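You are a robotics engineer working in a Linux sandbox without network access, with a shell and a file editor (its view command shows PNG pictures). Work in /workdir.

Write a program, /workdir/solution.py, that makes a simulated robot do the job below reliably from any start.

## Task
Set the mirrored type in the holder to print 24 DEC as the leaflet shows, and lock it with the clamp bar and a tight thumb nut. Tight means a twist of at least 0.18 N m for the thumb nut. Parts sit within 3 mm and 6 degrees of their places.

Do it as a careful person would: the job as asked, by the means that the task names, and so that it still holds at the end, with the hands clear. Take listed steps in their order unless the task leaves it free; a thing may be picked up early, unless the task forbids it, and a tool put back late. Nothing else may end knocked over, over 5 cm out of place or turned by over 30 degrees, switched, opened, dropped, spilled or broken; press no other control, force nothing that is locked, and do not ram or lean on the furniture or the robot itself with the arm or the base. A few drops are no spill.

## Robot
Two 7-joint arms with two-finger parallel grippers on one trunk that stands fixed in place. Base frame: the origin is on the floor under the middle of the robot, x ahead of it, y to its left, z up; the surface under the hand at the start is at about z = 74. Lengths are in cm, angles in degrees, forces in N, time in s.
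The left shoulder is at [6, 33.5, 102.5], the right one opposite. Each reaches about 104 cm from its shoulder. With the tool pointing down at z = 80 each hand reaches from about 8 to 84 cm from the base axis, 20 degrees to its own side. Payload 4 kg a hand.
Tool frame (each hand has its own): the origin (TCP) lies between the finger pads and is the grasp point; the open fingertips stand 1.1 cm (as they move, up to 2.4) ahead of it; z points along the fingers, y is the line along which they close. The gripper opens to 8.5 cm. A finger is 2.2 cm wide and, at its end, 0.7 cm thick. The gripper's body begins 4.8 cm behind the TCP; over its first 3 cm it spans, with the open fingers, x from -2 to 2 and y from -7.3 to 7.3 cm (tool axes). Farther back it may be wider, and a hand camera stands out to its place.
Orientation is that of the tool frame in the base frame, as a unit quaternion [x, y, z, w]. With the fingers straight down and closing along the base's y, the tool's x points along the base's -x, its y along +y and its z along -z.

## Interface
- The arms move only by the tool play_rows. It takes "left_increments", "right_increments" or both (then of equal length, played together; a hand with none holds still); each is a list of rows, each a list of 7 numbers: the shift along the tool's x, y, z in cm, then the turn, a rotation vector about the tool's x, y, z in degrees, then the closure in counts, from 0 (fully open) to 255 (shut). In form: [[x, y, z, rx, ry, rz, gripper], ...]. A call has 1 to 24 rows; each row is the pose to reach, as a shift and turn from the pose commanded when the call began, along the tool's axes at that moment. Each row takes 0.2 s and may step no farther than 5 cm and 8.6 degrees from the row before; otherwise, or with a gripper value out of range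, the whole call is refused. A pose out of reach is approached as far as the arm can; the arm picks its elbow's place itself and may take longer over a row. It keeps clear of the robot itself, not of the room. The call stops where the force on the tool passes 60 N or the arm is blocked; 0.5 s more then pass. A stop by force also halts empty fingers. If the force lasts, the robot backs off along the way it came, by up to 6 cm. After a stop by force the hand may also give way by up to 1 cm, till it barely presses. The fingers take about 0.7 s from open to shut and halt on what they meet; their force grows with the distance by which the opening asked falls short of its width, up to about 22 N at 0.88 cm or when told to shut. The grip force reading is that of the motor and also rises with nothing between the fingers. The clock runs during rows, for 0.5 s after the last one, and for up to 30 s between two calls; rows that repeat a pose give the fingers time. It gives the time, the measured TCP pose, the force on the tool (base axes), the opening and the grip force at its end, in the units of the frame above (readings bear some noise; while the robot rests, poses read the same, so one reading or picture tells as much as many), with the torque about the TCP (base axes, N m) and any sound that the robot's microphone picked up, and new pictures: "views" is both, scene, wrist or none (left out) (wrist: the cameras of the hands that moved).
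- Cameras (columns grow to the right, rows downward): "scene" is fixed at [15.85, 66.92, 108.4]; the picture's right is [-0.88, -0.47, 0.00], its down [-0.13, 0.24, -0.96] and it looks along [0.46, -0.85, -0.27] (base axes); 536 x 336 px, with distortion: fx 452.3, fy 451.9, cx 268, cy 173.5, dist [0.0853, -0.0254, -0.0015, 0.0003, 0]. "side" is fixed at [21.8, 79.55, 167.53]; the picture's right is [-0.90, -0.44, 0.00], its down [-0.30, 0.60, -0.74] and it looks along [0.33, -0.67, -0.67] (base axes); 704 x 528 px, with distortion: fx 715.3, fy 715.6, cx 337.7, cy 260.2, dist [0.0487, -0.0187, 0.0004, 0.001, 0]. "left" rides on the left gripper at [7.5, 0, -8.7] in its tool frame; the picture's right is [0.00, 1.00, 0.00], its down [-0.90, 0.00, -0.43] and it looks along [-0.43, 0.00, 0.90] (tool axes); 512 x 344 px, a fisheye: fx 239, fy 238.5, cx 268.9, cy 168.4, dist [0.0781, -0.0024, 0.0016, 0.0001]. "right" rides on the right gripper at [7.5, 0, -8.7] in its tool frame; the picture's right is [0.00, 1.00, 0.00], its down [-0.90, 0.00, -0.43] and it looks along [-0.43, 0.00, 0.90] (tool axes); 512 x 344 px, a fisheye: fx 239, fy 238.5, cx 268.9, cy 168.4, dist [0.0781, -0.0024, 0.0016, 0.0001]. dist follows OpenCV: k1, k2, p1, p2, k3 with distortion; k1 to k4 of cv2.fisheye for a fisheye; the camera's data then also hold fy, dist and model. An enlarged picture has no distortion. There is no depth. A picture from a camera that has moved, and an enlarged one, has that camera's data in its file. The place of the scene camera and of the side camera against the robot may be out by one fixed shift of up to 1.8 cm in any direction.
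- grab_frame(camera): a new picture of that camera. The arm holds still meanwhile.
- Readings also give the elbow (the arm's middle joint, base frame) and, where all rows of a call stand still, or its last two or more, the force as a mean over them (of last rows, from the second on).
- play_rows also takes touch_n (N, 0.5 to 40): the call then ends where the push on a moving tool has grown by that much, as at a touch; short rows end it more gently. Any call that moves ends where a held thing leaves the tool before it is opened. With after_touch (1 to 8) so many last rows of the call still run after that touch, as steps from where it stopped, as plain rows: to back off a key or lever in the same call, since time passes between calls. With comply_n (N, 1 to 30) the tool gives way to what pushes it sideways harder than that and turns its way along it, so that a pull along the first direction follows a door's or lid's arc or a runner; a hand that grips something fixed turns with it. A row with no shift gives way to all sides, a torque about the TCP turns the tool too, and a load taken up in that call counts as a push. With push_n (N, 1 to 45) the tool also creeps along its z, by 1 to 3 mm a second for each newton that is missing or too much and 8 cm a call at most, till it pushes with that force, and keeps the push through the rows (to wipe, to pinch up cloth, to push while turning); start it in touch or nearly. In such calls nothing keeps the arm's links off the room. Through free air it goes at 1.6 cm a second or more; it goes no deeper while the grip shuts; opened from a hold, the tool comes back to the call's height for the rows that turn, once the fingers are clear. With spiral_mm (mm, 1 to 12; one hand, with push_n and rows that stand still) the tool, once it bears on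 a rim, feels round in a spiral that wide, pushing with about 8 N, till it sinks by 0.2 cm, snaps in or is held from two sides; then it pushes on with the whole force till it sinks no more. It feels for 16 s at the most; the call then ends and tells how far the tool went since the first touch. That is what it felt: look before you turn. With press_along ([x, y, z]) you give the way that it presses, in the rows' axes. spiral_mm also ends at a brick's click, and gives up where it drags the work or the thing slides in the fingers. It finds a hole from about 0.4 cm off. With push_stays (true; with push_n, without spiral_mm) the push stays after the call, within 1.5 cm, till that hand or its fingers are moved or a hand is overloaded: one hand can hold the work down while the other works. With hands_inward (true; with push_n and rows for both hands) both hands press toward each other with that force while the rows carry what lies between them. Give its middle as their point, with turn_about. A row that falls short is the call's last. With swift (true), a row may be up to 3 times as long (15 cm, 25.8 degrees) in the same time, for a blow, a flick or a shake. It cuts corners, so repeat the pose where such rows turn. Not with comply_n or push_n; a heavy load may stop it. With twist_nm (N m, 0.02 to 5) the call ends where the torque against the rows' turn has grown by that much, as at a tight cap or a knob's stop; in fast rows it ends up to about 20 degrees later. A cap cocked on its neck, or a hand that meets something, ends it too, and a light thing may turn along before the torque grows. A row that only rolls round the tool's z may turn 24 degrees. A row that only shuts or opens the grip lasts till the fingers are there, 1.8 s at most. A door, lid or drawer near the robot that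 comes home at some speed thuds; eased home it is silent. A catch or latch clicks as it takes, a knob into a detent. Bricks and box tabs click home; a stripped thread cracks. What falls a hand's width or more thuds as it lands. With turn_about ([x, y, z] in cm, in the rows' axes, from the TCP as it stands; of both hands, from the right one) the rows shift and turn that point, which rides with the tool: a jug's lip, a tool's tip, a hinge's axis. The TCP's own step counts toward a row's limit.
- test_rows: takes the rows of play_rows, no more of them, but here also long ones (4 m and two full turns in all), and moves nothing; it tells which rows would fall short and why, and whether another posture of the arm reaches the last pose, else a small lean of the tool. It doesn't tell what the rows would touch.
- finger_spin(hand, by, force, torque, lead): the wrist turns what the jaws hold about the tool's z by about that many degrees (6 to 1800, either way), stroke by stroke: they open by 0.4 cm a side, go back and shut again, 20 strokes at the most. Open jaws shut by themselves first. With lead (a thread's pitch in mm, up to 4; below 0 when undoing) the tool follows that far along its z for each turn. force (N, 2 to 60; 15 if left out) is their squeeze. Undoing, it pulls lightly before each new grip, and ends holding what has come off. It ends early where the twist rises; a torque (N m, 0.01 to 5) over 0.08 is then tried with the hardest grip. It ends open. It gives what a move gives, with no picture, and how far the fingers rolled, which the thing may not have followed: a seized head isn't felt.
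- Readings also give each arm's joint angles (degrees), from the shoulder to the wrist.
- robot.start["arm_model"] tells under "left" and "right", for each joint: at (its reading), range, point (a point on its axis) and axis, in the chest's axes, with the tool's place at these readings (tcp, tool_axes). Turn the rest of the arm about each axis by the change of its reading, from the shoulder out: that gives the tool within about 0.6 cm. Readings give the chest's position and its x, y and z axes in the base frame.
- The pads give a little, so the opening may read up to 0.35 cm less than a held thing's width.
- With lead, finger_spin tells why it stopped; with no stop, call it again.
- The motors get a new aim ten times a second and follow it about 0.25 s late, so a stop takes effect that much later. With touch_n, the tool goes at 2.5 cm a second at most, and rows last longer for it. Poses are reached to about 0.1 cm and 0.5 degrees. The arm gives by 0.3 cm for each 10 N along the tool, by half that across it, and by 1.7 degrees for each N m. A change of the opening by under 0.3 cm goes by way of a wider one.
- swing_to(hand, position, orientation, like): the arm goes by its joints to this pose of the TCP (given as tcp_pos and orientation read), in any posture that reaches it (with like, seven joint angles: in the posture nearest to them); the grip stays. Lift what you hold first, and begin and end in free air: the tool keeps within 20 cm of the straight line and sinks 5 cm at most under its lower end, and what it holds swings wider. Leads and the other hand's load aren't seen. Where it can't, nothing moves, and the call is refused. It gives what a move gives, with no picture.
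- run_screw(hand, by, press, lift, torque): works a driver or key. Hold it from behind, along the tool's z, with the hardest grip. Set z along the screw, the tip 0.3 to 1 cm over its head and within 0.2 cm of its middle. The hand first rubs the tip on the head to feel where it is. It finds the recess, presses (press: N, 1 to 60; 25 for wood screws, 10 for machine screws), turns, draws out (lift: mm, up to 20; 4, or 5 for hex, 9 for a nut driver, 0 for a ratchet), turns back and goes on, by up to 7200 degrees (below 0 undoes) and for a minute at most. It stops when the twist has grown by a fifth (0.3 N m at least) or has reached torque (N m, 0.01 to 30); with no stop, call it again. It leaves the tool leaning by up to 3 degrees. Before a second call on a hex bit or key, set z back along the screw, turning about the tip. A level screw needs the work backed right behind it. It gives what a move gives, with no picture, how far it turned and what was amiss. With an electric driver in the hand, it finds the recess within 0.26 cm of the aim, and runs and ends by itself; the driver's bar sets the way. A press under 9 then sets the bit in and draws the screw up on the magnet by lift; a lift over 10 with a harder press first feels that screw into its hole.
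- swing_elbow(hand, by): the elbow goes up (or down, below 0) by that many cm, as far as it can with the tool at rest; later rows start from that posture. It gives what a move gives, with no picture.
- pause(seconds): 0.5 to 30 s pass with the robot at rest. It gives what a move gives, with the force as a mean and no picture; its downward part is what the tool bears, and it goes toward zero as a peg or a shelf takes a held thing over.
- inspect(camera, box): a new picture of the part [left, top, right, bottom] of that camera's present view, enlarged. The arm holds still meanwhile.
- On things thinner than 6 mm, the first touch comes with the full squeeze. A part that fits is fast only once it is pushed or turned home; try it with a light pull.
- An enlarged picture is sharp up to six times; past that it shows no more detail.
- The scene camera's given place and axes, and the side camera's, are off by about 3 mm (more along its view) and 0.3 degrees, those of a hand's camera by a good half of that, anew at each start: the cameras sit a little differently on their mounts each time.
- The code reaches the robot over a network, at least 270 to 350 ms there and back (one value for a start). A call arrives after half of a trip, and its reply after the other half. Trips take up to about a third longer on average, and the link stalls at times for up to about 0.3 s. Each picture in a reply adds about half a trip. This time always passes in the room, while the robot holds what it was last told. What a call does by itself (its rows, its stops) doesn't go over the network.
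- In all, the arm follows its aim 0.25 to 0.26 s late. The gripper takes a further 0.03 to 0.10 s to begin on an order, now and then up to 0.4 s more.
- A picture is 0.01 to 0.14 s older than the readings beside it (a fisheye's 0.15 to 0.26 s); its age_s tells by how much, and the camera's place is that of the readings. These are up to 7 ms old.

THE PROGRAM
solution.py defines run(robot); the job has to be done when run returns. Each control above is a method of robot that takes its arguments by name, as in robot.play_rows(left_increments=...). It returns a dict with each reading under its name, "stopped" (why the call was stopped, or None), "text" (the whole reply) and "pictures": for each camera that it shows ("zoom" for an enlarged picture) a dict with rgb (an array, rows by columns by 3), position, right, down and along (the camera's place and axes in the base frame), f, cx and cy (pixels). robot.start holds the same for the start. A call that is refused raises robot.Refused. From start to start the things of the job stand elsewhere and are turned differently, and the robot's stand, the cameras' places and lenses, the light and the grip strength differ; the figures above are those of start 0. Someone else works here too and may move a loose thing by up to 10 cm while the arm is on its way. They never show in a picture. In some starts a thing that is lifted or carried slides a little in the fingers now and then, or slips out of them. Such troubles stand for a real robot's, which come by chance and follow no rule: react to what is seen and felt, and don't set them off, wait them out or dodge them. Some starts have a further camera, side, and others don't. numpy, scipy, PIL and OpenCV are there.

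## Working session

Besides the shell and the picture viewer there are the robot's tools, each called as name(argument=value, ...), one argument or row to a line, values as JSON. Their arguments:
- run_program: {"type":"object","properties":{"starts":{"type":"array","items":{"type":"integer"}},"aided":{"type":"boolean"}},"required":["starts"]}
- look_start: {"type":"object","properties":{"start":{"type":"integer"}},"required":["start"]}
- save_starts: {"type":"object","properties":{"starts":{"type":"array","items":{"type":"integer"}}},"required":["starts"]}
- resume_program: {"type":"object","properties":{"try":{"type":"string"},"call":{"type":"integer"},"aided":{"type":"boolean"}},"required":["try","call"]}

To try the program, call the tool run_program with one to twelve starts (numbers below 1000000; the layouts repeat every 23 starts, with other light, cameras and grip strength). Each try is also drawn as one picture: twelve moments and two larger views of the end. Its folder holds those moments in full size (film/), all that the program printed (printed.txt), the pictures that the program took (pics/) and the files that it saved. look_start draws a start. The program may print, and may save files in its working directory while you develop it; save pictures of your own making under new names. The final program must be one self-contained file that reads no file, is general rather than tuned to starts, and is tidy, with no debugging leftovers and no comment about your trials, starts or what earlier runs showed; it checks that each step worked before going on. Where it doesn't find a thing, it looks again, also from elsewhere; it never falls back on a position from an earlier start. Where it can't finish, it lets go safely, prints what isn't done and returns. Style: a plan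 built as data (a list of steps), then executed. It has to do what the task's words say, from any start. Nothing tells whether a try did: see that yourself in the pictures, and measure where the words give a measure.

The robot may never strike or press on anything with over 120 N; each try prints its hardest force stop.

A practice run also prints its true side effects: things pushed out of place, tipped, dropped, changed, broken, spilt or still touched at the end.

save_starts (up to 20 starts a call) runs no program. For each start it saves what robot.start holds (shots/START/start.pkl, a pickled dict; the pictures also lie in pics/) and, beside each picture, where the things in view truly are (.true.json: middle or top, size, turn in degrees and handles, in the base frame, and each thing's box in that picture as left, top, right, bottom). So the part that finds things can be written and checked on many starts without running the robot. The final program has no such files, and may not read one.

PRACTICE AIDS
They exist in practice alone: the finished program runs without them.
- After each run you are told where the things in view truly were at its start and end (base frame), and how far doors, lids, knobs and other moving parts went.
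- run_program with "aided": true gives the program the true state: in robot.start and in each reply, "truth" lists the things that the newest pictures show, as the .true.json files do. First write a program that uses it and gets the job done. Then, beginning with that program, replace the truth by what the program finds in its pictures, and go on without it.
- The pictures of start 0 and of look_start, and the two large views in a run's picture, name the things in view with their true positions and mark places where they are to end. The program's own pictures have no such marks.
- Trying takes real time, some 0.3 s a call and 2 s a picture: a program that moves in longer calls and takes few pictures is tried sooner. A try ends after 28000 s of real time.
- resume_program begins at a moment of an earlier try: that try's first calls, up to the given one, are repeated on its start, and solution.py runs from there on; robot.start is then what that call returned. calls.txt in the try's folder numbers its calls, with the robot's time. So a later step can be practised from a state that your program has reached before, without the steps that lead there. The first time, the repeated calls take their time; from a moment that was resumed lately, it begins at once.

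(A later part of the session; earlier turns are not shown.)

```bash
cd /workdir && grep -v -e glyph -e settle -e feed -e firm/ -e 'in hand' -e shut runs/031_start145/log.txt | cut -c1-220 | tail -80
```

```text
   seen 39 spacer [57.5 -7.  75.6] 0.46 1.0
   measure 2 40 [74.85 -7.08 75.48] moved [ 0.05  0.12 -0.02] [ 0. -0.  0.] q 0.87 1.0
   pick 2 right final tool [-0.07  0.    3.71] lean 8 cost 2 open 4.4 yaw 86 [  72.   81.   78. -110.] 0.5
   seat 2 45 [-0.03  0.11 -0.  ] [0.  0.2 0.1] miss 0.11 q 0.85 1.0
   measure 4 47 [48.15 -1.99 75.48] moved [-0.03 -0.09 -0.  ] [0. 0. 0.] q 0.91 1.0
   pick 4 right final tool [-0.25  0.    3.69] lean 0 cost 2 open 4.4 yaw -31 [ 53.  45.  45. 112.] 0.5
   seat 4 52 [-0.05  0.07  0.01] [0.3 0.3 0.2] miss 0.08 q 0.93 0.54
   measure spacer 54 [ 64.78 -16.56  75.71] moved [-0.04  0.2   0.61] [-0. 90.  1.] q 0.83 1.0
   pick spacer right final tool [-0.25  0.    3.69] lean 0 cost 2 open 4.4 yaw 99 [ 62.  58.  58. -97.] 0.5
   seat spacer 59 [ 0.   -0.01  0.02] [0.1 0.  0.1] miss 0.02 q 0.87 1.0
   measure D 61 [74.64 12.23 75.4 ] moved [-0.    0.14 -0.1 ] [1. 0. 1.] q 0.86 1.0
   pick D left final tool [-0.25  0.    3.69] lean 0 cost 2 open 4.4 yaw 29 [  72.   80.   80. -133.] 0.5
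   seat D 66 [-0.02  0.1  -0.08] [ 0.3 -0.   0. ] miss 0.1 q 0.88 1.0
   measure E 68 [65.47  9.32 75.37] moved [-0.1   0.09 -0.12] [ 1. -0. -0.] q 0.9 1.0
   pick E left stage tool [0.   0.   3.69] lean 0 cost 0 open 3.5999999999999996 yaw 165 [64. 60. 60.  7.] 0.5
   measure E 72 [47.1   0.11 75.42] moved [0.02 0.   0.02] [ 0.  0. -1.] q 0.9 1.0
   pick E left final tool [-0.25  0.    3.69] lean 0 cost 2 open 4.4 yaw 164 [52. 43. 43. 24.] 0.5
   seat E 77 [-0.05  0.07 -0.01] [ 0.1  0.  -0. ] miss 0.07 q 0.92 0.55
   measure C 79 [47.09 15.93 75.45] moved [ 0.1   0.05 -0.05] [ 0. -0. -1.] q 0.89 1.0
   pick C left final tool [-0.25  0.    3.69] lean 0 cost 2 open 4.4 yaw 77 [ 45.  33.  33. -80.] 0.5
   seat C 85 [-0.03  0.01  0.08] [0.  0.4 0.2] miss 0.09 q 0.89 0.95
   seat 2 87 [-0.    0.11 -0.  ] [0.2 0.1 0.1] miss 0.11 q 0.81 0.54
   seat 4 87 [ 0.01  0.07 -0.  ] [ 0.2 -0.   0.1] miss 0.07 q 0.77 0.62
   seat spacer 87 [-0.06  0.02 -0.02] [ 0.1 -0.   0. ] miss 0.06 q 0.87 0.43
   seat D 87 [ 0.01  0.11 -0.04] [ 0.3  0.  -0. ] miss 0.11 q 0.88 0.58
   seat E 87 [ 0.02  0.12 -0.05] [ 0.3 -0.1 -0. ] miss 0.12 q 0.88 1.0
   seat C 87 [ 0.02  0.08 -0.05] [ 0.3 -0.   0.1] miss 0.08 q 0.85 0.99
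   measure bar 89 [61.67 15.31 74.53] moved [-0.16  0.07 -0.01] [1. 0. 0.] q 0.97 1.0
   pick bar left stage tool [-0.01 -0.    2.99] lean 0 cost 16.399650226837174 open 5.978925043312407 yaw 180 [58. 51. 51. 17.] 3.9
   measure bar 93 [44.24 -0.06 74.37] moved [0.18 0.02 0.37] [-0. -1. -5.] q 0.87 1.0
   pick bar left final tool [1.2  0.   2.57] lean 0 cost 2 open 5.779999999999999 yaw -176 [50. 39. 39. 45.] 0.5
Could not lay on the clamp bar: bar slipped out of the fingers.
   seen 97 bar [44.  -0.1 74.6] 0.99 1.0
   seat 2 98 [ 0.03  0.12 -0.04] [0.1 0.  0.1] miss 0.12 q 0.79 0.48
   seat 4 98 [ 0.02  0.09 -0.03] [0. 0. 0.] miss 0.09 q 0.74 0.58
   seat spacer 98 [-0.03  0.05 -0.05] [ 0.   0.  -0.1] miss 0.05 q 0.84 0.42
   seat D 98 [ 0.03  0.12 -0.06] [-0.1 -0.  -0.1] miss 0.13 q 0.87 0.57
   seat E 98 [ 0.03  0.13 -0.06] [ 0.1 -0.1  0.1] miss 0.14 q 0.9 0.55
   seat C 98 [ 0.02  0.09 -0.05] [-0.   0.   0.2] miss 0.09 q 0.83 0.99
   seat 2 100 [ 0.04  0.1  -0.05] [0.3 0.  0.2] miss 0.11 q 0.8 0.54
   seat 4 100 [ 0.04  0.06 -0.07] [0.3 0.  0.2] miss 0.07 q 0.76 0.6
   seat spacer 100 [ 0.01  0.01 -0.  ] [ 0.2 -0.   0. ] miss 0.01 q 0.9 0.47
   seat D 100 [ 0.04  0.12 -0.1 ] [ 0.4 -0.1 -0. ] miss 0.12 q 0.86 0.57
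   seat E 100 [ 0.03  0.12 -0.07] [ 0.5 -0.   0. ] miss 0.12 q 0.91 0.55
   seat C 100 [ 0.02  0.09 -0.09] [ 0.5  0.  -0. ] miss 0.1 q 0.84 0.99
   measure bar 102 [44.07 -0.08 74.44] moved [ 0.04  0.06 -0.12] [-0. -1. -0.] q 0.95 1.0
   measure bar 105 [44.06 -0.08 74.42] moved [-0.01  0.   -0.02] [-0.  0.  0.] q 0.95 1.0
   pick bar left final tool [1.2  0.   2.57] lean 0 cost 2 open 5.779999999999999 yaw -175 [50. 39. 39. 46.] 0.5
   seat bar 109 [0.13 0.11 1.43] [ 0.3  0.2 -0.6] miss 1.46 q 0.52 0.99
Could not lay on the clamp bar: bar is not in its place.
   seen 112 bar [61.9  2.6 77.1] 0.61 1.0
   on holder bar 113 [61.8  2.4 78.3] [-0.08  0.12  0.99] 0.81 1.0
   measure bar 116 [61.71  2.52 78.25] moved [-0.04  0.1  -0.07] [-1. -1.  0.] q 0.94 1.0
   measure bar 119 [61.72  2.49 78.25] moved [ 0.01 -0.03  0.  ] [ 0. -0.  0.] q 0.93 1.0
   pick bar left stage tool [-1.2   0.    3.02] lean 0 cost 14 open 5.779999999999999 yaw 89 [ 67.  73.  72. -67.] 0.5
   seat 2 123 [-0.05  0.04 -0.04] [-0.1 -0.  -0. ] miss 0.05 q 0.89 1.0
   seat 4 123 [-0.05 -0.02 -0.03] [-0.2 -0.1 -0. ] miss 0.05 q 0.89 1.0
   seat spacer 123 [-0.06 -0.07 -0.  ] [0.1 0.  0. ] miss 0.08 q 0.93 0.5
   seat D 123 [-0.06  0.06 -0.01] [ 0.   0.  -0.1] miss 0.06 q 0.82 0.63
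   seat E 123 [-0.08  0.07 -0.03] [0.1 0.1 0. ] miss 0.08 q 0.9 1.0
   seat C 123 [-0.08  0.02 -0.03] [-0.1  0.1  0.2] miss 0.09 q 0.87 0.55
   seat 2 125 [-0.06  0.04 -0.04] [0.1 0.  0.1] miss 0.06 q 0.89 1.0
   seat 4 125 [-0.07 -0.05 -0.04] [ 0.2 -0.   0. ] miss 0.07 q 0.88 1.0
   seat spacer 125 [-0.08 -0.01 -0.01] [ 0. -0. -0.] miss 0.08 q 0.69 1.0
   seat D 125 [-0.07  0.06 -0.02] [ 0.2  0.  -0.1] miss 0.08 q 0.85 0.64
   seat E 125 [-0.1   0.06 -0.04] [0.  0.1 0. ] miss 0.1 q 0.89 1.0
   seat C 125 [-0.09  0.01 -0.03] [-0.1  0.1  0.1] miss 0.09 q 0.87 0.56
   measure bar 127 [44.1   0.03 74.49] moved [0.03 0.01 0.01] [-0.  1. -0.] q 0.97 1.0
   pick bar left final tool [1.2  0.   2.57] lean 0 cost 2 open 5.779999999999999 yaw 88 [ 49.  37.  37. -52.] 0.5
   seat bar 131 [ 0.01  0.04 -0.04] [-0.1 -0.2 -0.2] miss 0.07 q 0.92 0.97
   measure nut 133 [ 61.63 -33.01  75.28] moved [ 0.25 -0.21 -0.21] [16.  0. -0.] q 0.78 1.0
   pick nut right final tool [0.   0.   3.53] lean 0 cost 0 open 4.7 yaw -33 [ 56.  48.  48. 147.] 0.5
   measure nut 137 [61.65  2.4  79.55] moved [-0.01 -0.07 -0.03] [-1.  4.  0.] q 0.79 1.0
   spin 890.0 6 None [0.04 0.02 7.83]
   spin 900.0 6 None [ 0.03 -0.07  7.58]
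   spin 399.0 5 the twist at the wrist rose to the torque asked for [ 0.06 -0.04  7.5 ]
   spin 1.0 2 the twist at the wrist rose to the torque asked for [ 0.07 -0.04  7.5 ]
   seat nut 140 [ 0.04  0.07 -0.  ] [ 0. -0. -0.] miss 0.07 q 0.67 1.0
Done: the type is set and locked.
cpu 100
```

```bash
cd /workdir && cat src/1_geometry.py src/2_shapes.py src/3_parts.py
```

```text
"""Set the date type 24 DEC in its holder and lock it with the clamp bar and the thumb nut.

Lengths are in cm and angles in degrees. A pose is a 4 x 4 matrix in the base frame.
"""
from collections import deque, namedtuple
from contextlib import suppress
from functools import lru_cache
from itertools import islice, product

import cv2
import numpy as np
from numpy.linalg import inv, norm
from scipy.spatial.transform import Rotation

X, Y, Z = np.eye(3)
TABLE = 74.0


class Mishap(Exception):
    """A step went wrong in a way that another try may mend."""


# ---------------------------------------------------------------- geometry

def shift(*offset):
    pose = np.eye(4)
    pose[:3, 3] = np.ravel(offset)
    return pose


def turn(rotvec):
    pose = np.eye(4)
    pose[:3, :3] = cv2.Rodrigues(np.radians(np.asarray(rotvec, float)))[0]
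    return pose


def rotvec_of(pose):
    return Rotation.from_matrix(pose[:3, :3]).as_rotvec(degrees=True)


def carry(pose, points):
    return np.asarray(points) @ pose[:3, :3].T + pose[:3, 3]


def unit(v):
    return v / np.maximum(norm(v, axis=-1, keepdims=True), 1e-9)


def angle(a, b):
    return np.degrees(np.arccos(np.clip(unit(a) @ unit(b), -1, 1)))


def swing(a, b):
    """The rotation vector of the shortest turn that takes direction a to b."""
    return unit(np.cross(a, b)) * angle(a, b)


def heading(degrees, lean=90.0):
    """The direction that leans this far from the vertical toward a compass heading."""
    a, b = np.radians([degrees, lean])
    return np.array([np.cos(a) * np.sin(b), np.sin(a) * np.sin(b), np.cos(b)])


def spin(pose):
    """A pose's turn alone."""
    return shift(-pose[:3, 3]) @ pose


def is_near(pose, other, distance, degrees):
    return norm((pose - other)[:3, 3]) < distance and norm(rotvec_of(pose @ inv(other))) < degrees


def grid(*axes):
    return np.stack(np.meshgrid(*axes, indexing="ij"), -1).reshape(-1, len(axes))


def span(half, step):
    n = int(round(half / step))
    return np.arange(-n, n + 1) * step


# ---------------------------------------------------------------- shapes

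PAINTS = ("beige", "red", "brass", "grey", "dark", "navy", "print", "any")
Prism = namedtuple("Prism", "outline low high paint bevel", defaults=("any", 0.0))


def oblong(x0, x1, y0, y1):
    return np.array([[x0, y0], [x1, y0], [x1, y1], [x0, y1]], float)


def polygon(x, y, radius, corners=12):
    a = (np.arange(corners) + 0.5) * 2 * np.pi / corners
    return np.c_[x + radius * np.cos(a), y + radius * np.sin(a)]


def stroke(a, b, radius):
    a, b = np.array(a), np.array(b)
    arc = np.arctan2(*(b - a)[::-1]) + np.radians([-90, -45, 0, 45, 90])
    cap = radius * np.c_[np.cos(arc), np.sin(arc)]
    return np.vstack([b + cap, a - cap])


class Solid:
    """A union of convex prisms."""

    def __init__(self, prisms):
        self.prisms = prisms
        self.corners = [np.array([[*p, z] for z in (q.low, q.high) for p in q.outline]) for q in prisms]
        self.planes = np.zeros((len(prisms), max(len(q.outline) for q in prisms) + 2, 4))
        for planes, q in zip(self.planes, prisms):
            along = unit(np.roll(q.outline, -1, 0) - q.outline)
            out = np.c_[along[:, 1], -along[:, 0], 0 * along[:, 0]]
            planes[:] = 0, 0, 1, -q.high
            planes[-1] = 0, 0, -1, q.low
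            planes[:len(out)] = np.c_[out, -(out[:, :2] * q.outline).sum(1)]
        self.hull = np.vstack(self.corners)
        self.middle = (self.hull.min(0) + self.hull.max(0)) / 2
        self.radius = norm(self.hull - self.middle, axis=1).max()

    def _heights(self, points):
        flat = self.planes.reshape(-1, 4)
        return (points @ flat[:, :3].T + flat[:, 3]).reshape(len(points), *self.planes.shape[:2])

    def gaps(self, points):
        """How far each point lies outside each prism."""
        return self._heights(points).max(2)

    def hides(self, points, eye):
        start = self._heights(points)
        rate = self._heights(eye[None]) - start
        crossing = -start / np.where(abs(rate) < 1e-9, 1e-9, rate)
        enter = np.where(rate < 0, crossing, 0).max(2)
        leave = np.where(rate >= 0, crossing, 1).min(2)
        return (enter < leave).any(1)

    def rims(self, pitch):
        """Points along all edges, with the normals of the two faces that meet there."""
        rows = []
        for index, (q, planes, corners) in enumerate(zip(self.prisms, self.planes, self.corners)):
            n = len(q.outline)
            for i in range(n):
                j, side = (i + 1) % n, planes[i, :3]
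                for a, b, other in ((i, j, -Z), (n + i, n + j, Z), (j, n + j, planes[j, :3])):
                    count = int(norm(corners[b] - corners[a]) / pitch + (0.618 * (i + 1)) % 1)
                    for t in (np.arange(count) + 0.5) / max(count, 1):
                        rows.append([*(corners[a] + t * (corners[b] - corners[a])), *side, *other, index])
        rows = np.array(rows)
        return rows[:, :3], rows[:, 3:6], rows[:, 6:9], rows[:, 9].astype(int)


class Shape(Solid):
    """A solid with the edges and the painted spots by which it is told in a picture."""

    def __init__(self, prisms, pitch):
        super().__init__(prisms)
        paints = np.array([PAINTS.index(q.paint) for q in prisms])
        points, first, second, owner = self.rims(pitch)
        self.smooth = (first * second).sum(1) > 0.6
        bare, real = [], np.zeros(len(points), bool)
        for face, other in ((first, second), (second, first)):
            over = self.gaps(points + 0.01 * (face + other))
            under = self.gaps(points + 0.01 * (other - face)).min(1)
            bare.append(self.gaps(points + 0.01 * (face - other * ~self.smooth[:, None])).min(1) > 0)
            other_paint = (over.min(1) < 0) & (paints[over.argmin(1)] != paints[owner])
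            real |= bare[-1] & (other_paint | (over.min(1) > 0) & ((under > 0) | self.smooth))
        self.points, self.smooth = points[real], self.smooth[real]
        self.normals = np.stack([first, second], 1)[real]
        self.bare = np.stack(bare, 1)[real]
        self.bevel = np.array([q.bevel for q in prisms])[owner][real]
        self.red = (paints == PAINTS.index("red"))[owner][real]
        self.spots, self.spot_normals, self.spot_paints = self._spots(paints, pitch)

    def _spots(self, paints, pitch):
        rows, rng = [], np.random.default_rng(0)
        for q, planes, corners, paint in zip(self.prisms, self.planes, self.corners, paints):
            n = len(q.outline)
            faces = [(corners[[i, (i + 1) % n, n + (i + 1) % n, n + i]], planes[i, :3]) for i in range(n)]
            for face, normal in faces + [(corners[:n], -Z), (corners[n:], Z)]:
                middle = face.mean(0)
                a, b = face - middle, np.roll(face, -1, 0) - middle
                areas = norm(np.cross(a, b), axis=1) / 2
                count = int(areas.sum() / pitch ** 2 * (1.0 if q.paint == "red" else 0.5) + 0.3)
                k = rng.choice(len(face), count, p=areas / areas.sum())
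                t, r = rng.random((2, count, 1))
                spots = middle + 0.9 * np.sqrt(r) * (t * a[k] + (1 - t) * b[k]) + 0.01 * normal
                rows += [[*p, *normal, paint] for p in spots if q.paint != "any"]
        rows = np.array(rows).reshape(-1, 7)
        rows = rows[self.gaps(rows[:, :3]).min(1) > 0]
        return rows[:, :3], rows[:, 3:6], rows[:, 6].astype(int)

    def edges_from(self, eye):
        """The edge points that show from this eye, their outward directions, and which of them border red."""
        sight = unit(eye - self.points)
        facing = np.einsum("ijk,ik->ij", self.normals, sight)
        outline = facing.prod(1) < 0
        shown = ((facing > 0.02) & self.bare).any(1) & (outline | ~(self.smooth | self.red))
        normals, sight, facing = self.normals[shown], sight[shown], facing[shown]
        corner = normals.sum(1)
        outward = unit(np.cross(np.cross(normals[:, 0], normals[:, 1]), sight))
        outward[(outward * corner).sum(1) < 0] *= -1
        bulge = np.where(outline[shown, None], outward, unit(corner))
        points = self.points[shown] + self.bevel[shown, None] * (bulge - corner)
        free = ~self.hides(self.points[shown] + 0.02 * ((facing > 0)[:, :, None] * normals).sum(1), eye)
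        return points[free], outward[free], self.red[shown][free]

    def spots_from(self, eye):
        shown = (unit(eye - self.spots) * self.spot_normals).sum(1) > 0.2
        shown[shown] = ~self.hides(self.spots[shown], eye)
        return self.spots[shown], self.spot_paints[shown]


# The mirrored glyphs as lines, seen from above with the block's foot at the top.
GLYPHS = {
    "2": [[(0.6, 0.58), (0.36, 0.92), (-0.3, 0.92), (-0.6, 0.58), (-0.6, 0.2), (0.6, -0.72), (0.6, -0.92),
           (-0.6, -0.92)]],
    "4": [[(-0.37, -0.92), (-0.37, 0.92), (0.6, -0.35), (-0.65, -0.35)]],
    "5": [[(-0.58, 0.92), (0.48, 0.92), (0.53, 0.18), (-0.27, 0.18), (-0.6, -0.12), (-0.6, -0.6), (-0.27, -0.92),
           (0.33, -0.92), (0.6, -0.68)]],
    "6": [[(-0.48, 0.92), (0.12, 0.92), (0.6, 0.35), (0.6, -0.6), (0.27, -0.92), (-0.27, -0.92), (-0.6, -0.6),
           (-0.6, -0.18), (-0.27, 0.12), (0.6, 0.12)]],
    "A": [[(-0.6, -0.92), (0, 0.92), (0.6, -0.92)], [(-0.4, -0.4), (0.4, -0.4)]],
    "C": [[(-0.6, 0.63), (-0.27, 0.92), (0.26, 0.92), (0.6, 0.5), (0.6, -0.5), (0.26, -0.92), (-0.27, -0.92),
           (-0.6, -0.63)]],
    "D": [[(0.6, 0.92), (-0.05, 0.92), (-0.6, 0.45), (-0.6, -0.45), (-0.05, -0.92), (0.6, -0.92), (0.6, 0.92)]],
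    "E": [[(-0.6, 0.92), (0.6, 0.92), (0.6, -0.92), (-0.6, -0.92)], [(0.6, 0), (-0.36, 0)]],
    "N": [[(-0.6, 0.92), (-0.6, -0.92), (0.6, 0.92), (0.6, -0.92)]],
}
BODY = Prism(oblong(-1.1, 1.1, -1.2, 1.2), 0, 2.8, "beige", 0.1)
FOOT = Prism(oblong(-1.05, 1.05, 1.0, 1.8), 0, 0.92, "beige", 0.1)
SPACER = [BODY._replace(high=2.4, paint="grey"), FOOT._replace(paint="grey")]
BAR = [Prism(oblong(-6.58, 6.58, -1.89, 1.89), 0, 1.08, "brass")] + [Prism(polygon(x, 0, 0.36), 1, 1.1) for x in (-5, 0, 5)]
NUT = [Prism(polygon(0, 0, 1.4), 1.45, 2.7, "red", 0.03), Prism(polygon(0, 0, 0.69), 0, 1.45),
       Prism(polygon(0, 0, 0.35), 2.6, 2.72)]
MAT = [Prism(oblong(-9.5, 9.5, -7.5, 7.5), 0, 0.6, "navy")]
LEAFLET = [Prism(oblong(-21, 21, 0, 29.7), -0.3, 0, "print")]

# The holder's frame lies on the table under the stud, with x along the row and y toward the back.
FLOOR, SHELF, STUD_TOP, ROW_Y = 1.6, 2.55, 4.78, -3.18
HOLDER = [
    Prism(oblong(-7.96, 7.96, -5.55, -4.53), 0, SHELF, "dark"),
    Prism(oblong(-7.96, 7.96, -1.18, 1.84), 0, SHELF, "dark"),
    Prism(oblong(-7.96, -6.78, -4.53, -1.18), 0, SHELF, "dark"),
    Prism(oblong(6.78, 7.96, -4.53, -1.18), 0, SHELF, "dark"),
    Prism(oblong(-6.78, 6.78, -4.53, -1.18), 0, FLOOR, "dark"),
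    Prism(oblong(-10.2, 10.2, -3.03, -0.65), 0, 0.26, "dark"),
    Prism(polygon(0, 0, 0.3), SHELF, STUD_TOP, "any", 0.1),
    Prism(polygon(-5, 0, 0.3), SHELF, 3.15, "any", 0.1),
    Prism(polygon(5, 0, 0.3), SHELF, 3.15, "any", 0.1),
]


def type_block(glyph):
    lines = [pair for line in GLYPHS[glyph] for pair in zip(line, line[1:])]
    return [BODY, FOOT] + [Prism(stroke(a, b, 0.15), 2.8, 3.0, "red") for a, b in lines]


def tip_ahead(width):
    """How far the fingertips stand ahead of the TCP at this opening."""
    return np.sqrt(32.66 - (width / 2 - 0.6) ** 2) - 3.29


class Bulk(Solid):
    """A solid with points on its edges, for telling how near it comes to another."""

    def __init__(self, prisms, pitch):
        super().__init__(prisms)
        self.skin = np.vstack([self.hull, self.rims(pitch)[0]])


@lru_cache(None)
def hand_bulk(width):
    """The fingers, and the rest of the hand, in the tool frame."""
    inner, tip = width / 2, tip_ahead(width)

    def pair(half, near, far, low, high):
        return [Prism(oblong(-half, half, *sorted((s * near, s * far))), low, high) for s in (-1, 1)]

    fingers = pair(1.1, inner, inner + 0.7, tip - 3.8, tip) + pair(0.75, inner + 0.7, inner + 1.35, tip - 3.8, tip - 0.55)
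    rest = pair(1.45, inner, inner + 3.1, tip - 6, tip - 3.8) + [
        Prism(oblong(-2, 2, -7.4, 7.4), -10.5, -3.6),
        Prism(polygon(0, 0, 4.6, 8), -31, -10.3),
        Prism(oblong(-5.4, -2.8, -1.9, 1.9), -15, -8.4),
        Prism(oblong(4, 10.2, -2.5, 2.5), -24, -8.3)]
    return Bulk(fingers, 0.4), Bulk(rest, 2.5)
```

```bash
cd /workdir && cat src/4_vision.py src/5_arm.py
```

```text
# ---------------------------------------------------------------- vision

SLANTS = 8  # edge directions told apart in a search


def ramp(value, low, high):
    return np.clip((value - low) / (high - low), 0, 1)


def blur(image, sigma):
    return cv2.GaussianBlur(image.astype(np.float32), (0, 0), sigma)


def sample(image, pixels):
    pixels = np.asarray(pixels, np.float32)
    return cv2.remap(image, pixels[..., 0], pixels[..., 1], cv2.INTER_LINEAR, borderMode=cv2.BORDER_REPLICATE)


def paints_of(tones):
    """How well each pixel goes with each paint, from its lightness, redness and yellowness against the table."""
    light, a, b = cv2.split(tones)
    red, brass = ramp(a - 0.5 * b, 0.35, 0.75), ramp(b - 0.5 * a, 0.5, 0.8)
    grey = ramp(abs(a), 0.16, 0.08) * ramp(abs(b + 0.03), 0.16, 0.09)
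    beige = ramp(b, 0.1, 0.18) * (1 - red) * (1 - brass)
    printed = ramp(blur(abs(light - blur(light, 5)), 5), 0.02, 0.05)
    return np.stack([beige, red, brass, grey, grey * ramp(light, 0, -0.2), ramp(b, -0.14, -0.22), printed])


def edges_of(tones):
    """Each pixel's edge, as a complex number: its strength from 0 to 1 and twice its direction."""
    slope = (cv2.Sobel(tones, -1, 1, 0) + 1j * cv2.Sobel(tones, -1, 0, 1)) / 8
    return (slope ** 2).sum(2) / ((abs(slope) ** 2).sum(2) + 0.025 ** 2)


class View:
    """An undistorted picture with its camera."""

    def __init__(self, picture, camera, white, target):
        rgb = picture["rgb"]
        self.camera, self.target = camera, target
        self.f, self.centre = picture["f"], np.array([picture["cx"], picture["cy"]])
        self.size = np.array(rgb.shape[1::-1])
        self.scale = self.f / norm(target - self.eye)
        self.grain = max(0.7, 0.25 * self.scale ** 0.4)
        light = np.log((blur(rgb, self.grain) + 12) / (white + 12)).astype(np.float32)
        r, g, b = cv2.split(np.where(rgb >= 250, light.max(2, keepdims=True), light))
        self.tones = cv2.merge([g, 2 * (r - g), 2 * (g - b)])
        self.paints = paints_of(self.tones)
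        self.near_red = cv2.dilate(self.paints[PAINTS.index("red")], np.ones((5, 5)))
        self.free = np.ones(g.shape, np.uint8)
        self.screens = []
        self.coarse = {}

    @property
    def eye(self):
        return self.camera[:3, 3]

    def project(self, points):
        local = carry(inv(self.camera), points)
        return self.f * local[..., :2] / np.maximum(local[..., 2:], 0.1) + self.centre

    def spot(self, pixel, height):
        """The point at this height that a pixel shows."""
        ray = self.camera[:3, :3] @ np.r_[(pixel - self.centre) / self.f, 1]
        return self.eye + ray * (height - self.eye[2]) / min(ray[2], -1e-3)

    def cover(self, bodies):
        """The mask of what convex bodies, each given by its corners, cover in the picture."""
        mask = np.zeros_like(self.free)
        for corners in bodies:
            cv2.fillConvexPoly(mask, cv2.convexHull(np.clip(self.project(corners), -2e4, 2e4).astype(np.int32)), 1)
        return mask

    def shows(self, pixels):
        cell = np.clip(np.round(pixels).astype(int), 0, self.size - 1)
        return ((pixels > 3) & (pixels < self.size - 4)).all(-1) & (self.free[cell[..., 1], cell[..., 0]] > 0)

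    def sees(self, points):
        seen = self.shows(self.project(points))
        for solid, pose in self.screens:
            seen[seen] = ~solid.hides(carry(inv(pose), points[seen]), carry(inv(pose), self.eye))
        return seen

    def cues(self, cell):
        """Maps, from -1 to 1 and in cells of this size, of each paint and each slant of edge; 0 where hidden."""
        if cell not in self.coarse:
            zoom = min(1.0, 1 / (cell * self.scale))
            tones, free, *paints = (cv2.resize(image, None, fx=zoom, fy=zoom, interpolation=cv2.INTER_AREA)
                                    for image in (self.tones, self.free, *self.paints))
            edge, seen = edges_of(tones), cv2.erode(free, np.ones((3, 3)), borderValue=0)
            edges = [abs(edge) * ramp(np.cos(np.angle(edge) - 2 * np.pi * k / SLANTS), 0.5, 0.9) for k in range(SLANTS)]
            maps = paints + [cv2.dilate(slant, np.ones((3, 3))) for slant in edges]
            self.coarse[cell] = zoom, np.stack([(2 * blur(m, 0.8) - 1) * seen for m in maps])
        return self.coarse[cell]


def patches(view, paint, thickness, area):
    """The middles of the patches of a paint that are at least so thick and so large."""
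    mask = (view.paints[PAINTS.index(paint)] > 0.5) * view.free
    mask = cv2.morphologyEx(mask, cv2.MORPH_OPEN, np.ones((int(thickness * view.scale) | 1,) * 2))
    _, _, stats, middles = cv2.connectedComponentsWithStats(mask)
    middles = middles[1:][stats[1:, cv2.CC_STAT_AREA] > area * view.scale ** 2]
    return [view.spot(middle, TABLE + 2.5) for middle in middles]


def grey_squares(view, side=2.3, cell=0.16):
    """The middles of the cubes that would show the grey, about level squares in a picture: the spacer is one."""
    axis = span(min(26, 400 / view.scale), cell)
    plan = (grid(axis, axis, [0]) + [*view.target[:2], TABLE + 2.6]).reshape(len(axis), len(axis), 3)
    pixels = view.project(plan)
    edge = edges_of(sample(blur(view.tones, 0.4 * cell * view.scale), pixels)) * view.shows(pixels)
    cells = span(side, cell) + 1j * span(side, cell)[:, None]
    squareness = 0
    for slant in np.exp(1j * np.radians(np.arange(0, 90, 10))):
        sides = []
        for normal in slant * 1j ** np.arange(4):
            local = cells / normal
            kernel = np.exp(-0.5 * ((local.real - side / 2) / 0.15) ** 2) * (abs(local.imag) < 0.42 * side)
            sides.append(np.maximum(cv2.filter2D((edge / normal ** 2).real, -1, kernel / kernel.sum()), 0))
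        squareness = np.maximum(squareness, np.prod(sides, 0) ** 0.1)
    pale = view.paints[PAINTS.index("grey")] * ramp(view.tones[..., 0], -0.5, -0.3)
    heat = squareness * blur(sample(pale, pixels), 0.4 / cell)
    peaks = (heat == cv2.dilate(heat, np.ones((13, 13)))) & (heat > 0.63)
    return list(plan[peaks][np.argsort(-heat[peaks])] - 1.2 * Z)


def busiest_dark(view, cell=0.2):
    """Where dark grey things show the most edges: the holder, if it is in the picture."""
    zoom, cues = view.cues(cell)
    heat = blur((cues[-SLANTS:].max(0) > -0.3) * np.maximum(cues[PAINTS.index("dark")], 0), 3.5 / cell)
    return [view.spot(np.array(cv2.minMaxLoc(heat)[3]) / zoom, TABLE + 2)] if heat.max() > 0.1 else []


def search(shape, view, point, ground, paint, turns, spread, cell):
    """Score the shape in each turn, resting on the ground with its paint near the line of sight to the point.

    Gives each turn's best score and pose.
    """
    ray = unit(point - view.eye)
    facing = np.einsum("ijk,ok->oij", shape.normals, -ray @ turns)
    edge_shown = ((facing > 0.05) & shape.bare).any(2) & ((facing.prod(2) < 0) | ~shape.smooth) & ~shape.red
    spot_shown = -ray @ turns @ shape.spot_normals.T > 0.25
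    cue = spot_shown & (shape.spot_paints == PAINTS.index(paint))
    useful = cue.sum(1) >= 0.25 * cue.sum(1).max()
    turns, cue, shown = turns[useful], cue[useful], np.c_[spot_shown, edge_shown][useful]
    middle = np.einsum("oij,oj->oi", turns, cue @ shape.spots / cue.sum(1, keepdims=True))
    height = ground - (turns[:, 2] @ shape.hull.T).min(1) + middle[:, 2]
    origins = view.eye + ray * ((height - view.eye[2]) / ray[2])[:, None] - middle
    axes = view.camera[:3, :3]
    points = (np.vstack([shape.spots, shape.points]) @ turns.transpose(0, 2, 1) + (origins - view.eye)[:, None]) @ axes
    along = np.cross(shape.normals[:, 0], shape.normals[:, 1]) @ turns.transpose(0, 2, 1) @ axes
    rims = points[:, len(shape.spots):]
    along = along[..., :2] - along[..., 2:] * rims[..., :2] / rims[..., 2:]
    slants = np.round(np.arctan2(along[..., 0], -along[..., 1]) * SLANTS / np.pi).astype(int) % SLANTS
    layers = np.c_[np.tile(shape.spot_paints, (len(turns), 1)), len(view.paints) + slants][shown]
    zoom, cues = view.cues(cell)
    lens = np.diag([view.f * zoom, view.f * zoom, 1])
    lens[:2, 2] = (view.centre + 0.5) * zoom
    points, firsts = (lens @ points[shown].T).astype(np.float32, order="C"), np.cumsum(shown.sum(1)) - shown.sum(1)
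    offsets, scores = grid(span(spread, 2 * cell), span(spread, 2 * cell), [0]), []
    for offset in (offsets @ axes @ lens.T).astype(np.float32):
        moved = points + offset[:, None]
        column, row = (np.clip(moved[k] / np.maximum(moved[2], 0.1), 0, cues.shape[2 - k] - 1).astype(int) for k in (0, 1))
        scores.append(np.add.reduceat(cues.take((layers * cues.shape[1] + row) * cues.shape[2] + column), firsts))
    poses = np.tile(np.eye(4), (len(turns), 1, 1))
    poses[:, :3, :3], poses[:, :3, 3] = turns, origins + offsets[np.argmax(scores, 0)]
    return np.max(scores, 0) / (shown.sum(1) + 20), poses


Match = namedtuple("Match", "points pull miss weight")


def match_edges(shape, pose, view, reach):
    """For each edge point in sight: how far off the nearest edge in the picture is, and along what direction."""
    points, pull, red = shape.edges_from(carry(inv(pose), view.eye))
    points, pull = carry(pose, points), pull @ pose[:3, :3].T
    shown = view.sees(points)
    points, pull, red, pixels = points[shown], pull[shown], red[shown], view.project(points[shown])
    if not len(points):
        return Match(points, pull, np.zeros(0), np.zeros(0))
    across = unit(view.project(points + 0.01 * np.cross(pull, unit(points - view.eye))) - pixels)[:, ::-1] * [1, -1]
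    scale = ((view.project(points + 0.01 * pull) - pixels) * across).sum(1) / 0.01
    across, scale = across * np.sign(scale)[:, None], abs(scale) + 1e-6
    steps = span(min(np.ceil(reach * scale.max()) + 2, 60), 1.0)
    line = pixels[:, None] + steps[:, None] * across[:, None]
    aside = 1.5 * view.grain * across[:, None, ::-1] * [1, -1]
    profile = sum(sample(view.tones, line + k * aside) for k in (-1, 0, 1)) / 3
    change, near_red = np.gradient(profile, axis=1), sample(view.near_red, line)
    slope = np.where(red[:, None], np.maximum(-change[..., 1], 0) * near_red, norm(change, axis=2) * (1 - near_red))
    left, mid, right = slope[:, :-2], slope[:, 1:-1], slope[:, 2:]
    offset = (steps[1:-1] + 0.5 * (left - right) / np.minimum(left - 2 * mid + right, -1e-9)) / scale[:, None]
    strength = mid ** 2 / (mid ** 2 + 0.015 ** 2) * ((mid >= left) & (mid > right) & view.shows(line[:, 1:-1]))
    appeal = strength * mid ** 0.5 * np.exp(-1.5 * np.minimum(abs(offset) / reach, 4) ** 2)
    best = np.arange(len(points)), appeal.argmax(1)
    return Match(points, pull, np.clip(offset[best], -2 * reach, 2 * reach), strength[best])


def levers(match, origin):
    """How a small shift and a small turn about the origin move each edge point along its pull."""
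    return np.c_[match.pull, np.cross(match.points - origin, match.pull)]


def robust_step(rows, miss, weight, reach, stiffness, strain):
    step = np.zeros(rows.shape[1])
    for _ in range(4):
        w = weight / (1 + ((miss - rows @ step) / (0.4 * reach)) ** 2) ** 2
        step = np.linalg.solve((rows.T * w) @ rows + stiffness + 0.05 * np.eye(len(step)),
                               (rows.T * w) @ miss - stiffness @ strain)
    return step


def nudged(pose, step, origin):
    return shift(origin + step[:3]) @ turn(np.degrees(step[3:])) @ shift(-origin) @ pose


def strain_of(pose, rest, point):
    return np.r_[carry(pose, point) - carry(rest, point), np.radians(rotvec_of(pose @ inv(rest)))]


def fit(shape, pose, views, reaches, stiffness):
    """Draw the shape's edges onto those in the pictures, held to the given pose by springs of this stiffness."""
    rest = pose
    for reach in reaches:
        origin = carry(pose, shape.middle)
        match = Match(*map(np.concatenate, zip(*(match_edges(shape, pose, view, reach) for view in views))))
        strain = strain_of(pose, rest, shape.middle)
        pose = nudged(pose, robust_step(levers(match, origin), match.miss, match.weight, reach, stiffness, strain), origin)
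    return pose


def rate(shape, pose, view, within, paint_weight=1.0):
    """How well the picture bears out the shape at this pose, from 0 to 1, and how much of the shape is in it."""
    match = match_edges(shape, pose, view, 2 * within)
    spots, paints = shape.spots_from(carry(inv(pose), view.eye))
    pixels, shown = view.project(carry(pose, spots)), view.sees(carry(pose, spots))
    if shown.sum() < 5 or len(match.miss) < 5:
        return 0.0, 0.0
    column, row = np.round(pixels[shown]).astype(int).T
    hits = view.paints[paints[shown], row, column]
    painted = np.prod([np.r_[hits[paints[shown] == paint], 1, 1].mean() for paint in set(paints[shown])])
    return painted ** paint_weight * np.mean(match.weight * np.exp(-0.5 * (match.miss / within) ** 2)), shown.mean()


def calibrate(shape, sightings, views):
    """Fit a shape that stands level on the table, and the camera's error on its mount, to views from one camera.

    The sightings are the poses at which each view alone puts the shape.
    """
    rough = np.median(sightings, 0)
    pose = rest = shift(*rough[:2, 3], TABLE) @ turn(rotvec_of(rough)[2] * Z)
    cameras, fix = [view.camera for view in views], np.eye(4)
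    stiffness = np.diag([0, 0, 20, 3e5, 3e5, 0] + [0.1] * 3 + [300] * 3)
    for reach, trust in ((0.15, 1.0), (0.3, 0.3), (0.2, 0.2), (0.15, 0.15), (0.1, 0.1), (0.08, 0.08), *[(0.06, 0.06)] * 2):
        rows, misses, weights = [], [], []
        for sighting, view in zip(sightings, views):
            match = match_edges(shape, sighting, view, reach)
            on_camera = levers(match, view.eye).reshape(-1, 2, 3) @ view.camera[:3, :3]
            apart = match.points - carry(pose @ inv(sighting), match.points)
            rows.append(np.c_[levers(match, pose[:3, 3]), -on_camera.reshape(-1, 6)])
            misses.append(match.miss + (apart * match.pull).sum(1))
            weights.append(match.weight)
        strain = np.r_[strain_of(pose, rest, 0 * Z), strain_of(fix, np.eye(4), 0 * Z)]
        step = robust_step(*map(np.concatenate, (rows, misses, weights)), trust, stiffness, strain)
        pose, fix = nudged(pose, step[:6], pose[:3, 3]), fix @ nudged(np.eye(4), step[6:], 0 * Z)
        sightings = [pose] * len(views)
        for view, camera in zip(views, cameras):
            view.camera = camera @ fix
    return pose, fix
# ---------------------------------------------------------------- arms

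DOWN = turn(180 * Y)
CAMERA = shift(7.5, 0, -8.75) @ turn(-25.5 * Y) @ turn(90 * Z)
UPPER_ARM, FOREARM, WRIST_TO_TCP = 42.1, 31.4, 31.0
PARKED_JOINTS = [-8, 10, 0, 104, 0, 66, 98]
SHUT = 255
OUT_OF_REACH = "the pose is out of reach"
Posture = namedtuple("Posture", "stretch bend fold roll elbow")


def tool_turn(yaw, lean=(0, 0, 0)):
    return turn(lean) @ turn(yaw * Z) @ DOWN


def yaw_and_lean(pose):
    lean = swing(-Z, pose[:3, 2])
    level = turn(-lean) @ spin(pose) @ DOWN
    return np.degrees(np.arctan2(level[1, 0], level[0, 0])), lean


def line(start, goal, step):
    """Evenly spaced poses on the straight way from start to goal."""
    move, rotvec = (goal - start)[:3, 3], rotvec_of(goal @ inv(start))
    count = int(max(norm(move) / step, norm(rotvec) / 6)) + 1
    return [shift(start[:3, 3] + t * move) @ turn(t * rotvec) @ spin(start) for t in np.arange(1, count + 1) / count]


class Arm:
    """One arm: its moves, its grip and its camera."""

    def __init__(self, robot, side, scene):
        self.robot, self.side, self.scene = robot, side, scene
        start = robot.start
        self.shoulder = np.add(start["chest position"], start["arm_model"][side]["point"][1])
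        self.sign = np.sign(self.shoulder[1])
        self.parking = shift(42, 38 * self.sign, 100) @ tool_turn(90 * self.sign)
        self.missed = deque(maxlen=2)
        self.lens = start["pictures"][side]
        self.white = None
        self.camera_fix = np.eye(4)
        self.camera_shifts = {}
        self.closure = 0
        self.read(start)
        self.aim = self.pose

    def read(self, reply):
        self.pose = shift(reply[self.side + "_tcp_pos"])
        self.pose[:3, :3] = Rotation.from_quat(reply[self.side + "_orientation"]).as_matrix()
        self.width = reply[self.side + "_gripper_width"]
        self.joints = np.array(reply[self.side + "_joint angles"])
        self.elbow = np.array(reply[self.side + "_elbow"])
        self.force = np.array(reply.get(self.side + "_mean force", reply[self.side + "_ft_force"]))
        self.torque = np.array(reply[self.side + "_wrist_torque"])

    def posture(self, pose, elbow=None):
        """The arm at a pose, with the elbow at its highest. The fold is the tool's bend back toward the shoulder."""
        wrist = carry(pose, -WRIST_TO_TCP * Z)
        stretch, way = norm(wrist - self.shoulder), unit(wrist - self.shoulder)
        if elbow is None:
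            along = min((UPPER_ARM ** 2 - FOREARM ** 2 + stretch ** 2) / (2 * stretch), UPPER_ARM)
            elbow = self.shoulder + along * way + np.sqrt(UPPER_ARM ** 2 - along ** 2) * unit(Z - way[2] * way)
        forearm, way = unit(wrist - elbow) @ pose[:3, :3], way @ pose[:3, :3]
        fold = 90 - angle(forearm * (forearm @ way) - way, Z)
        return Posture(stretch, angle(forearm, Z), fold, np.degrees(np.arctan2(forearm[1], forearm[0])), elbow)

    def reaches(self, pose, spare=0.5):
        if any(is_near(pose, missed, 4, 20) for missed in self.missed):
            return False
        stretch, bend, fold, roll, _ = self.posture(pose)
        return 29 < stretch < UPPER_ARM + FOREARM - spare and bend < 110 and fold > 12 and abs(roll) < 150

    def outward(self, point):
        """The axis about which the tool leans to reach farther toward a point."""
        return np.cross(unit((point - self.shoulder) * [1, 1, 0]), Z)

    def rows(self, poses):
        steps = [inv(self.aim) @ pose for pose in poses]
        return {self.side + "_increments": [[*map(float, s[:3, 3]), *map(float, rotvec_of(s)), self.closure] for s in steps]}

    def play(self, poses, **how):
        """Go through the poses. Tells why the arm stopped short, or None."""
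        for first in range(0, len(poses), 20):
            batch = poses[first:first + 20]
            reply = self.robot.play_rows(**self.rows(batch), **how)
            self.read(reply)
            if reply["stopped"] or not is_near(self.pose, batch[-1], 1.0, 2.5):
                level = is_near(self.pose, batch[-1], np.inf, 0.8)
                self.aim = shift(self.pose[:3, 3]) @ spin(batch[-1] if level else self.pose)
                return reply["stopped"] or OUT_OF_REACH
            self.aim = batch[-1]
        return None

    def move(self, goal, step=2.5, **how):
        return self.play(line(self.aim, goal, step), **how)

    def settle(self, goal, within):
        """In free air, take out the small error with which the arm came to a pose. Tells why it stopped, or None."""
        for _ in range(4):
            miss, rotvec = (goal - self.pose)[:3, 3], rotvec_of(goal @ inv(self.pose))
            print("   settle", miss.round(2), rotvec.round(1))  # DEV
            if norm(rotvec) < 0.45:
                rotvec = 0 * rotvec
                if abs(miss[:2]).max() < within and abs(miss[2]) < 2 * within:
                    break
            stopped = self.move(shift(self.aim[:3, 3] + 0.9 * miss) @ turn(rotvec) @ spin(self.aim), 0.1, touch_n=6)
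            if stopped:
                return stopped
        self.aim = goal
        return None

    def feel_for_hole(self):
        """Press straight down and feel round in a spiral, till what the hand holds sinks."""
        self.play([self.aim] * 2, push_n=5, spiral_mm=4, press_along=[float(-v) for v in self.aim[2, :3]])

    def open_to(self, width):
        self.closure = int(np.clip(round((8.54 - width) / 0.03365), 0, SHUT))
        return self.play([self.aim] * 2)

    def shut(self):
        self.closure = SHUT
        return self.play([self.aim] * 3)

    def lifted(self, pose, load=()):
        """The pose raised till the hand and its load clear all that stands on the table."""
        points = np.vstack([bulk.hull for bulk in hand_bulk(3.0)] + [np.reshape(load, (-1, 3))])
        return shift(0, 0, max(0, self.scene.ceiling() - carry(pose, points)[:, 2].min())) @ pose

    def route(self, start, goal, load, detour):
        """Poses over the table from start to goal, turning the way that keeps the wrist within its range."""
        (yaw, lean), (end_yaw, end_lean) = yaw_and_lean(start), yaw_and_lean(goal)
        move, roll_now = (goal - start)[:3, 3], self.posture(self.pose, self.elbow).roll
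        routes = []
        for laps in (-1, 0, 1):
            twist = (end_yaw - yaw + 180) % 360 - 180 + 360 * laps
            count = int(max((norm(move) + 3 * detour) / 3.5, (abs(twist) + norm(end_lean - lean)) / 8)) + 1
            poses = [shift(start[:3, 3] + t * move - detour * np.sin(np.pi * t) * X)
                     @ tool_turn(yaw + t * twist, lean + t * (end_lean - lean)) for t in np.arange(1, count + 1) / count]
            rolls = np.unwrap([roll_now] + [self.posture(pose).roll for pose in poses], period=360)
            routes.append((abs(rolls[-1]), laps, poses))
        return [self.lifted(pose, load) for pose in min(routes)[2]]

    def raise_elbow(self):
        sag = self.posture(self.pose).elbow[2] - self.elbow[2]
        if sag > 2.5:
            self.read(self.robot.swing_elbow(hand=self.side, by=min(float(sag), 30)))

    def is_wound(self):
        """Whether the parked arm's joints are far from those with which it reaches all over its side."""
        return abs(self.joints - PARKED_JOINTS).max() > 60

    def unwind(self):
        """Rise, and go by the joints to the parking pose."""
        for height in (26, 32, 38):
            self.move(shift(0, 0, max(0, TABLE + height - self.aim[2, 3])) @ self.aim, 0.5, touch_n=20)
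            with suppress(self.robot.Refused):
                self.read(self.robot.swing_to(hand=self.side, position=self.parking[:3, 3].tolist(), like=PARKED_JOINTS,
                                              orientation=Rotation.from_matrix(self.parking[:3, :3]).as_quat().tolist()))
                self.aim = self.pose
                return

    def picture(self, target, radius):
        """An enlarged view of what lies within the radius of a point.

        The camera's given place is steadier than the reading of the tool's, but off by a fixed shift.
        """
        sight = carry(inv(self.pose @ CAMERA), target)
        off, lens = np.radians(angle(sight, Z)), self.lens
        bent = off * (1 + sum(k * off ** (2 * i + 2) for i, k in enumerate(lens["dist"])))
        half, size = max(lens["f"] * np.arctan(radius / norm(sight)), 12), lens["rgb"].shape[1::-1]
        middle = np.clip([lens["cx"], lens["cy"]] + lens["f"] * bent * unit(sight[:2]), 0, size)
        box = [int(v) for s in (-1, 1) for v in np.clip(middle + s * half, 0, size)]
        picture = self.robot.inspect(camera=self.side, box=box)["pictures"]["zoom"]
        given = shift(picture["position"])
        given[:3, :3] = Rotation.from_matrix(np.c_[picture["right"], picture["down"], picture["along"]]).as_matrix()
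        self.camera_shifts.setdefault(given.round(2).tobytes(), (given - self.pose @ CAMERA)[:3, 3])
        given = shift(-np.mean(list(self.camera_shifts.values()), 0)) @ given
        self.pose = given @ inv(CAMERA)
        if self.white is None:
            self.white = np.median(picture["rgb"], axis=(0, 1))
        view = View(picture, given @ self.camera_fix, self.white, target)
        fingers, rest = hand_bulk(round(self.width, 1))
        view.free = 1 - view.cover(carry(self.pose, corners + 0.08 * np.sign(corners - corners.mean(0)))
                                   for corners in fingers.corners + rest.corners[:3])
        return view
```

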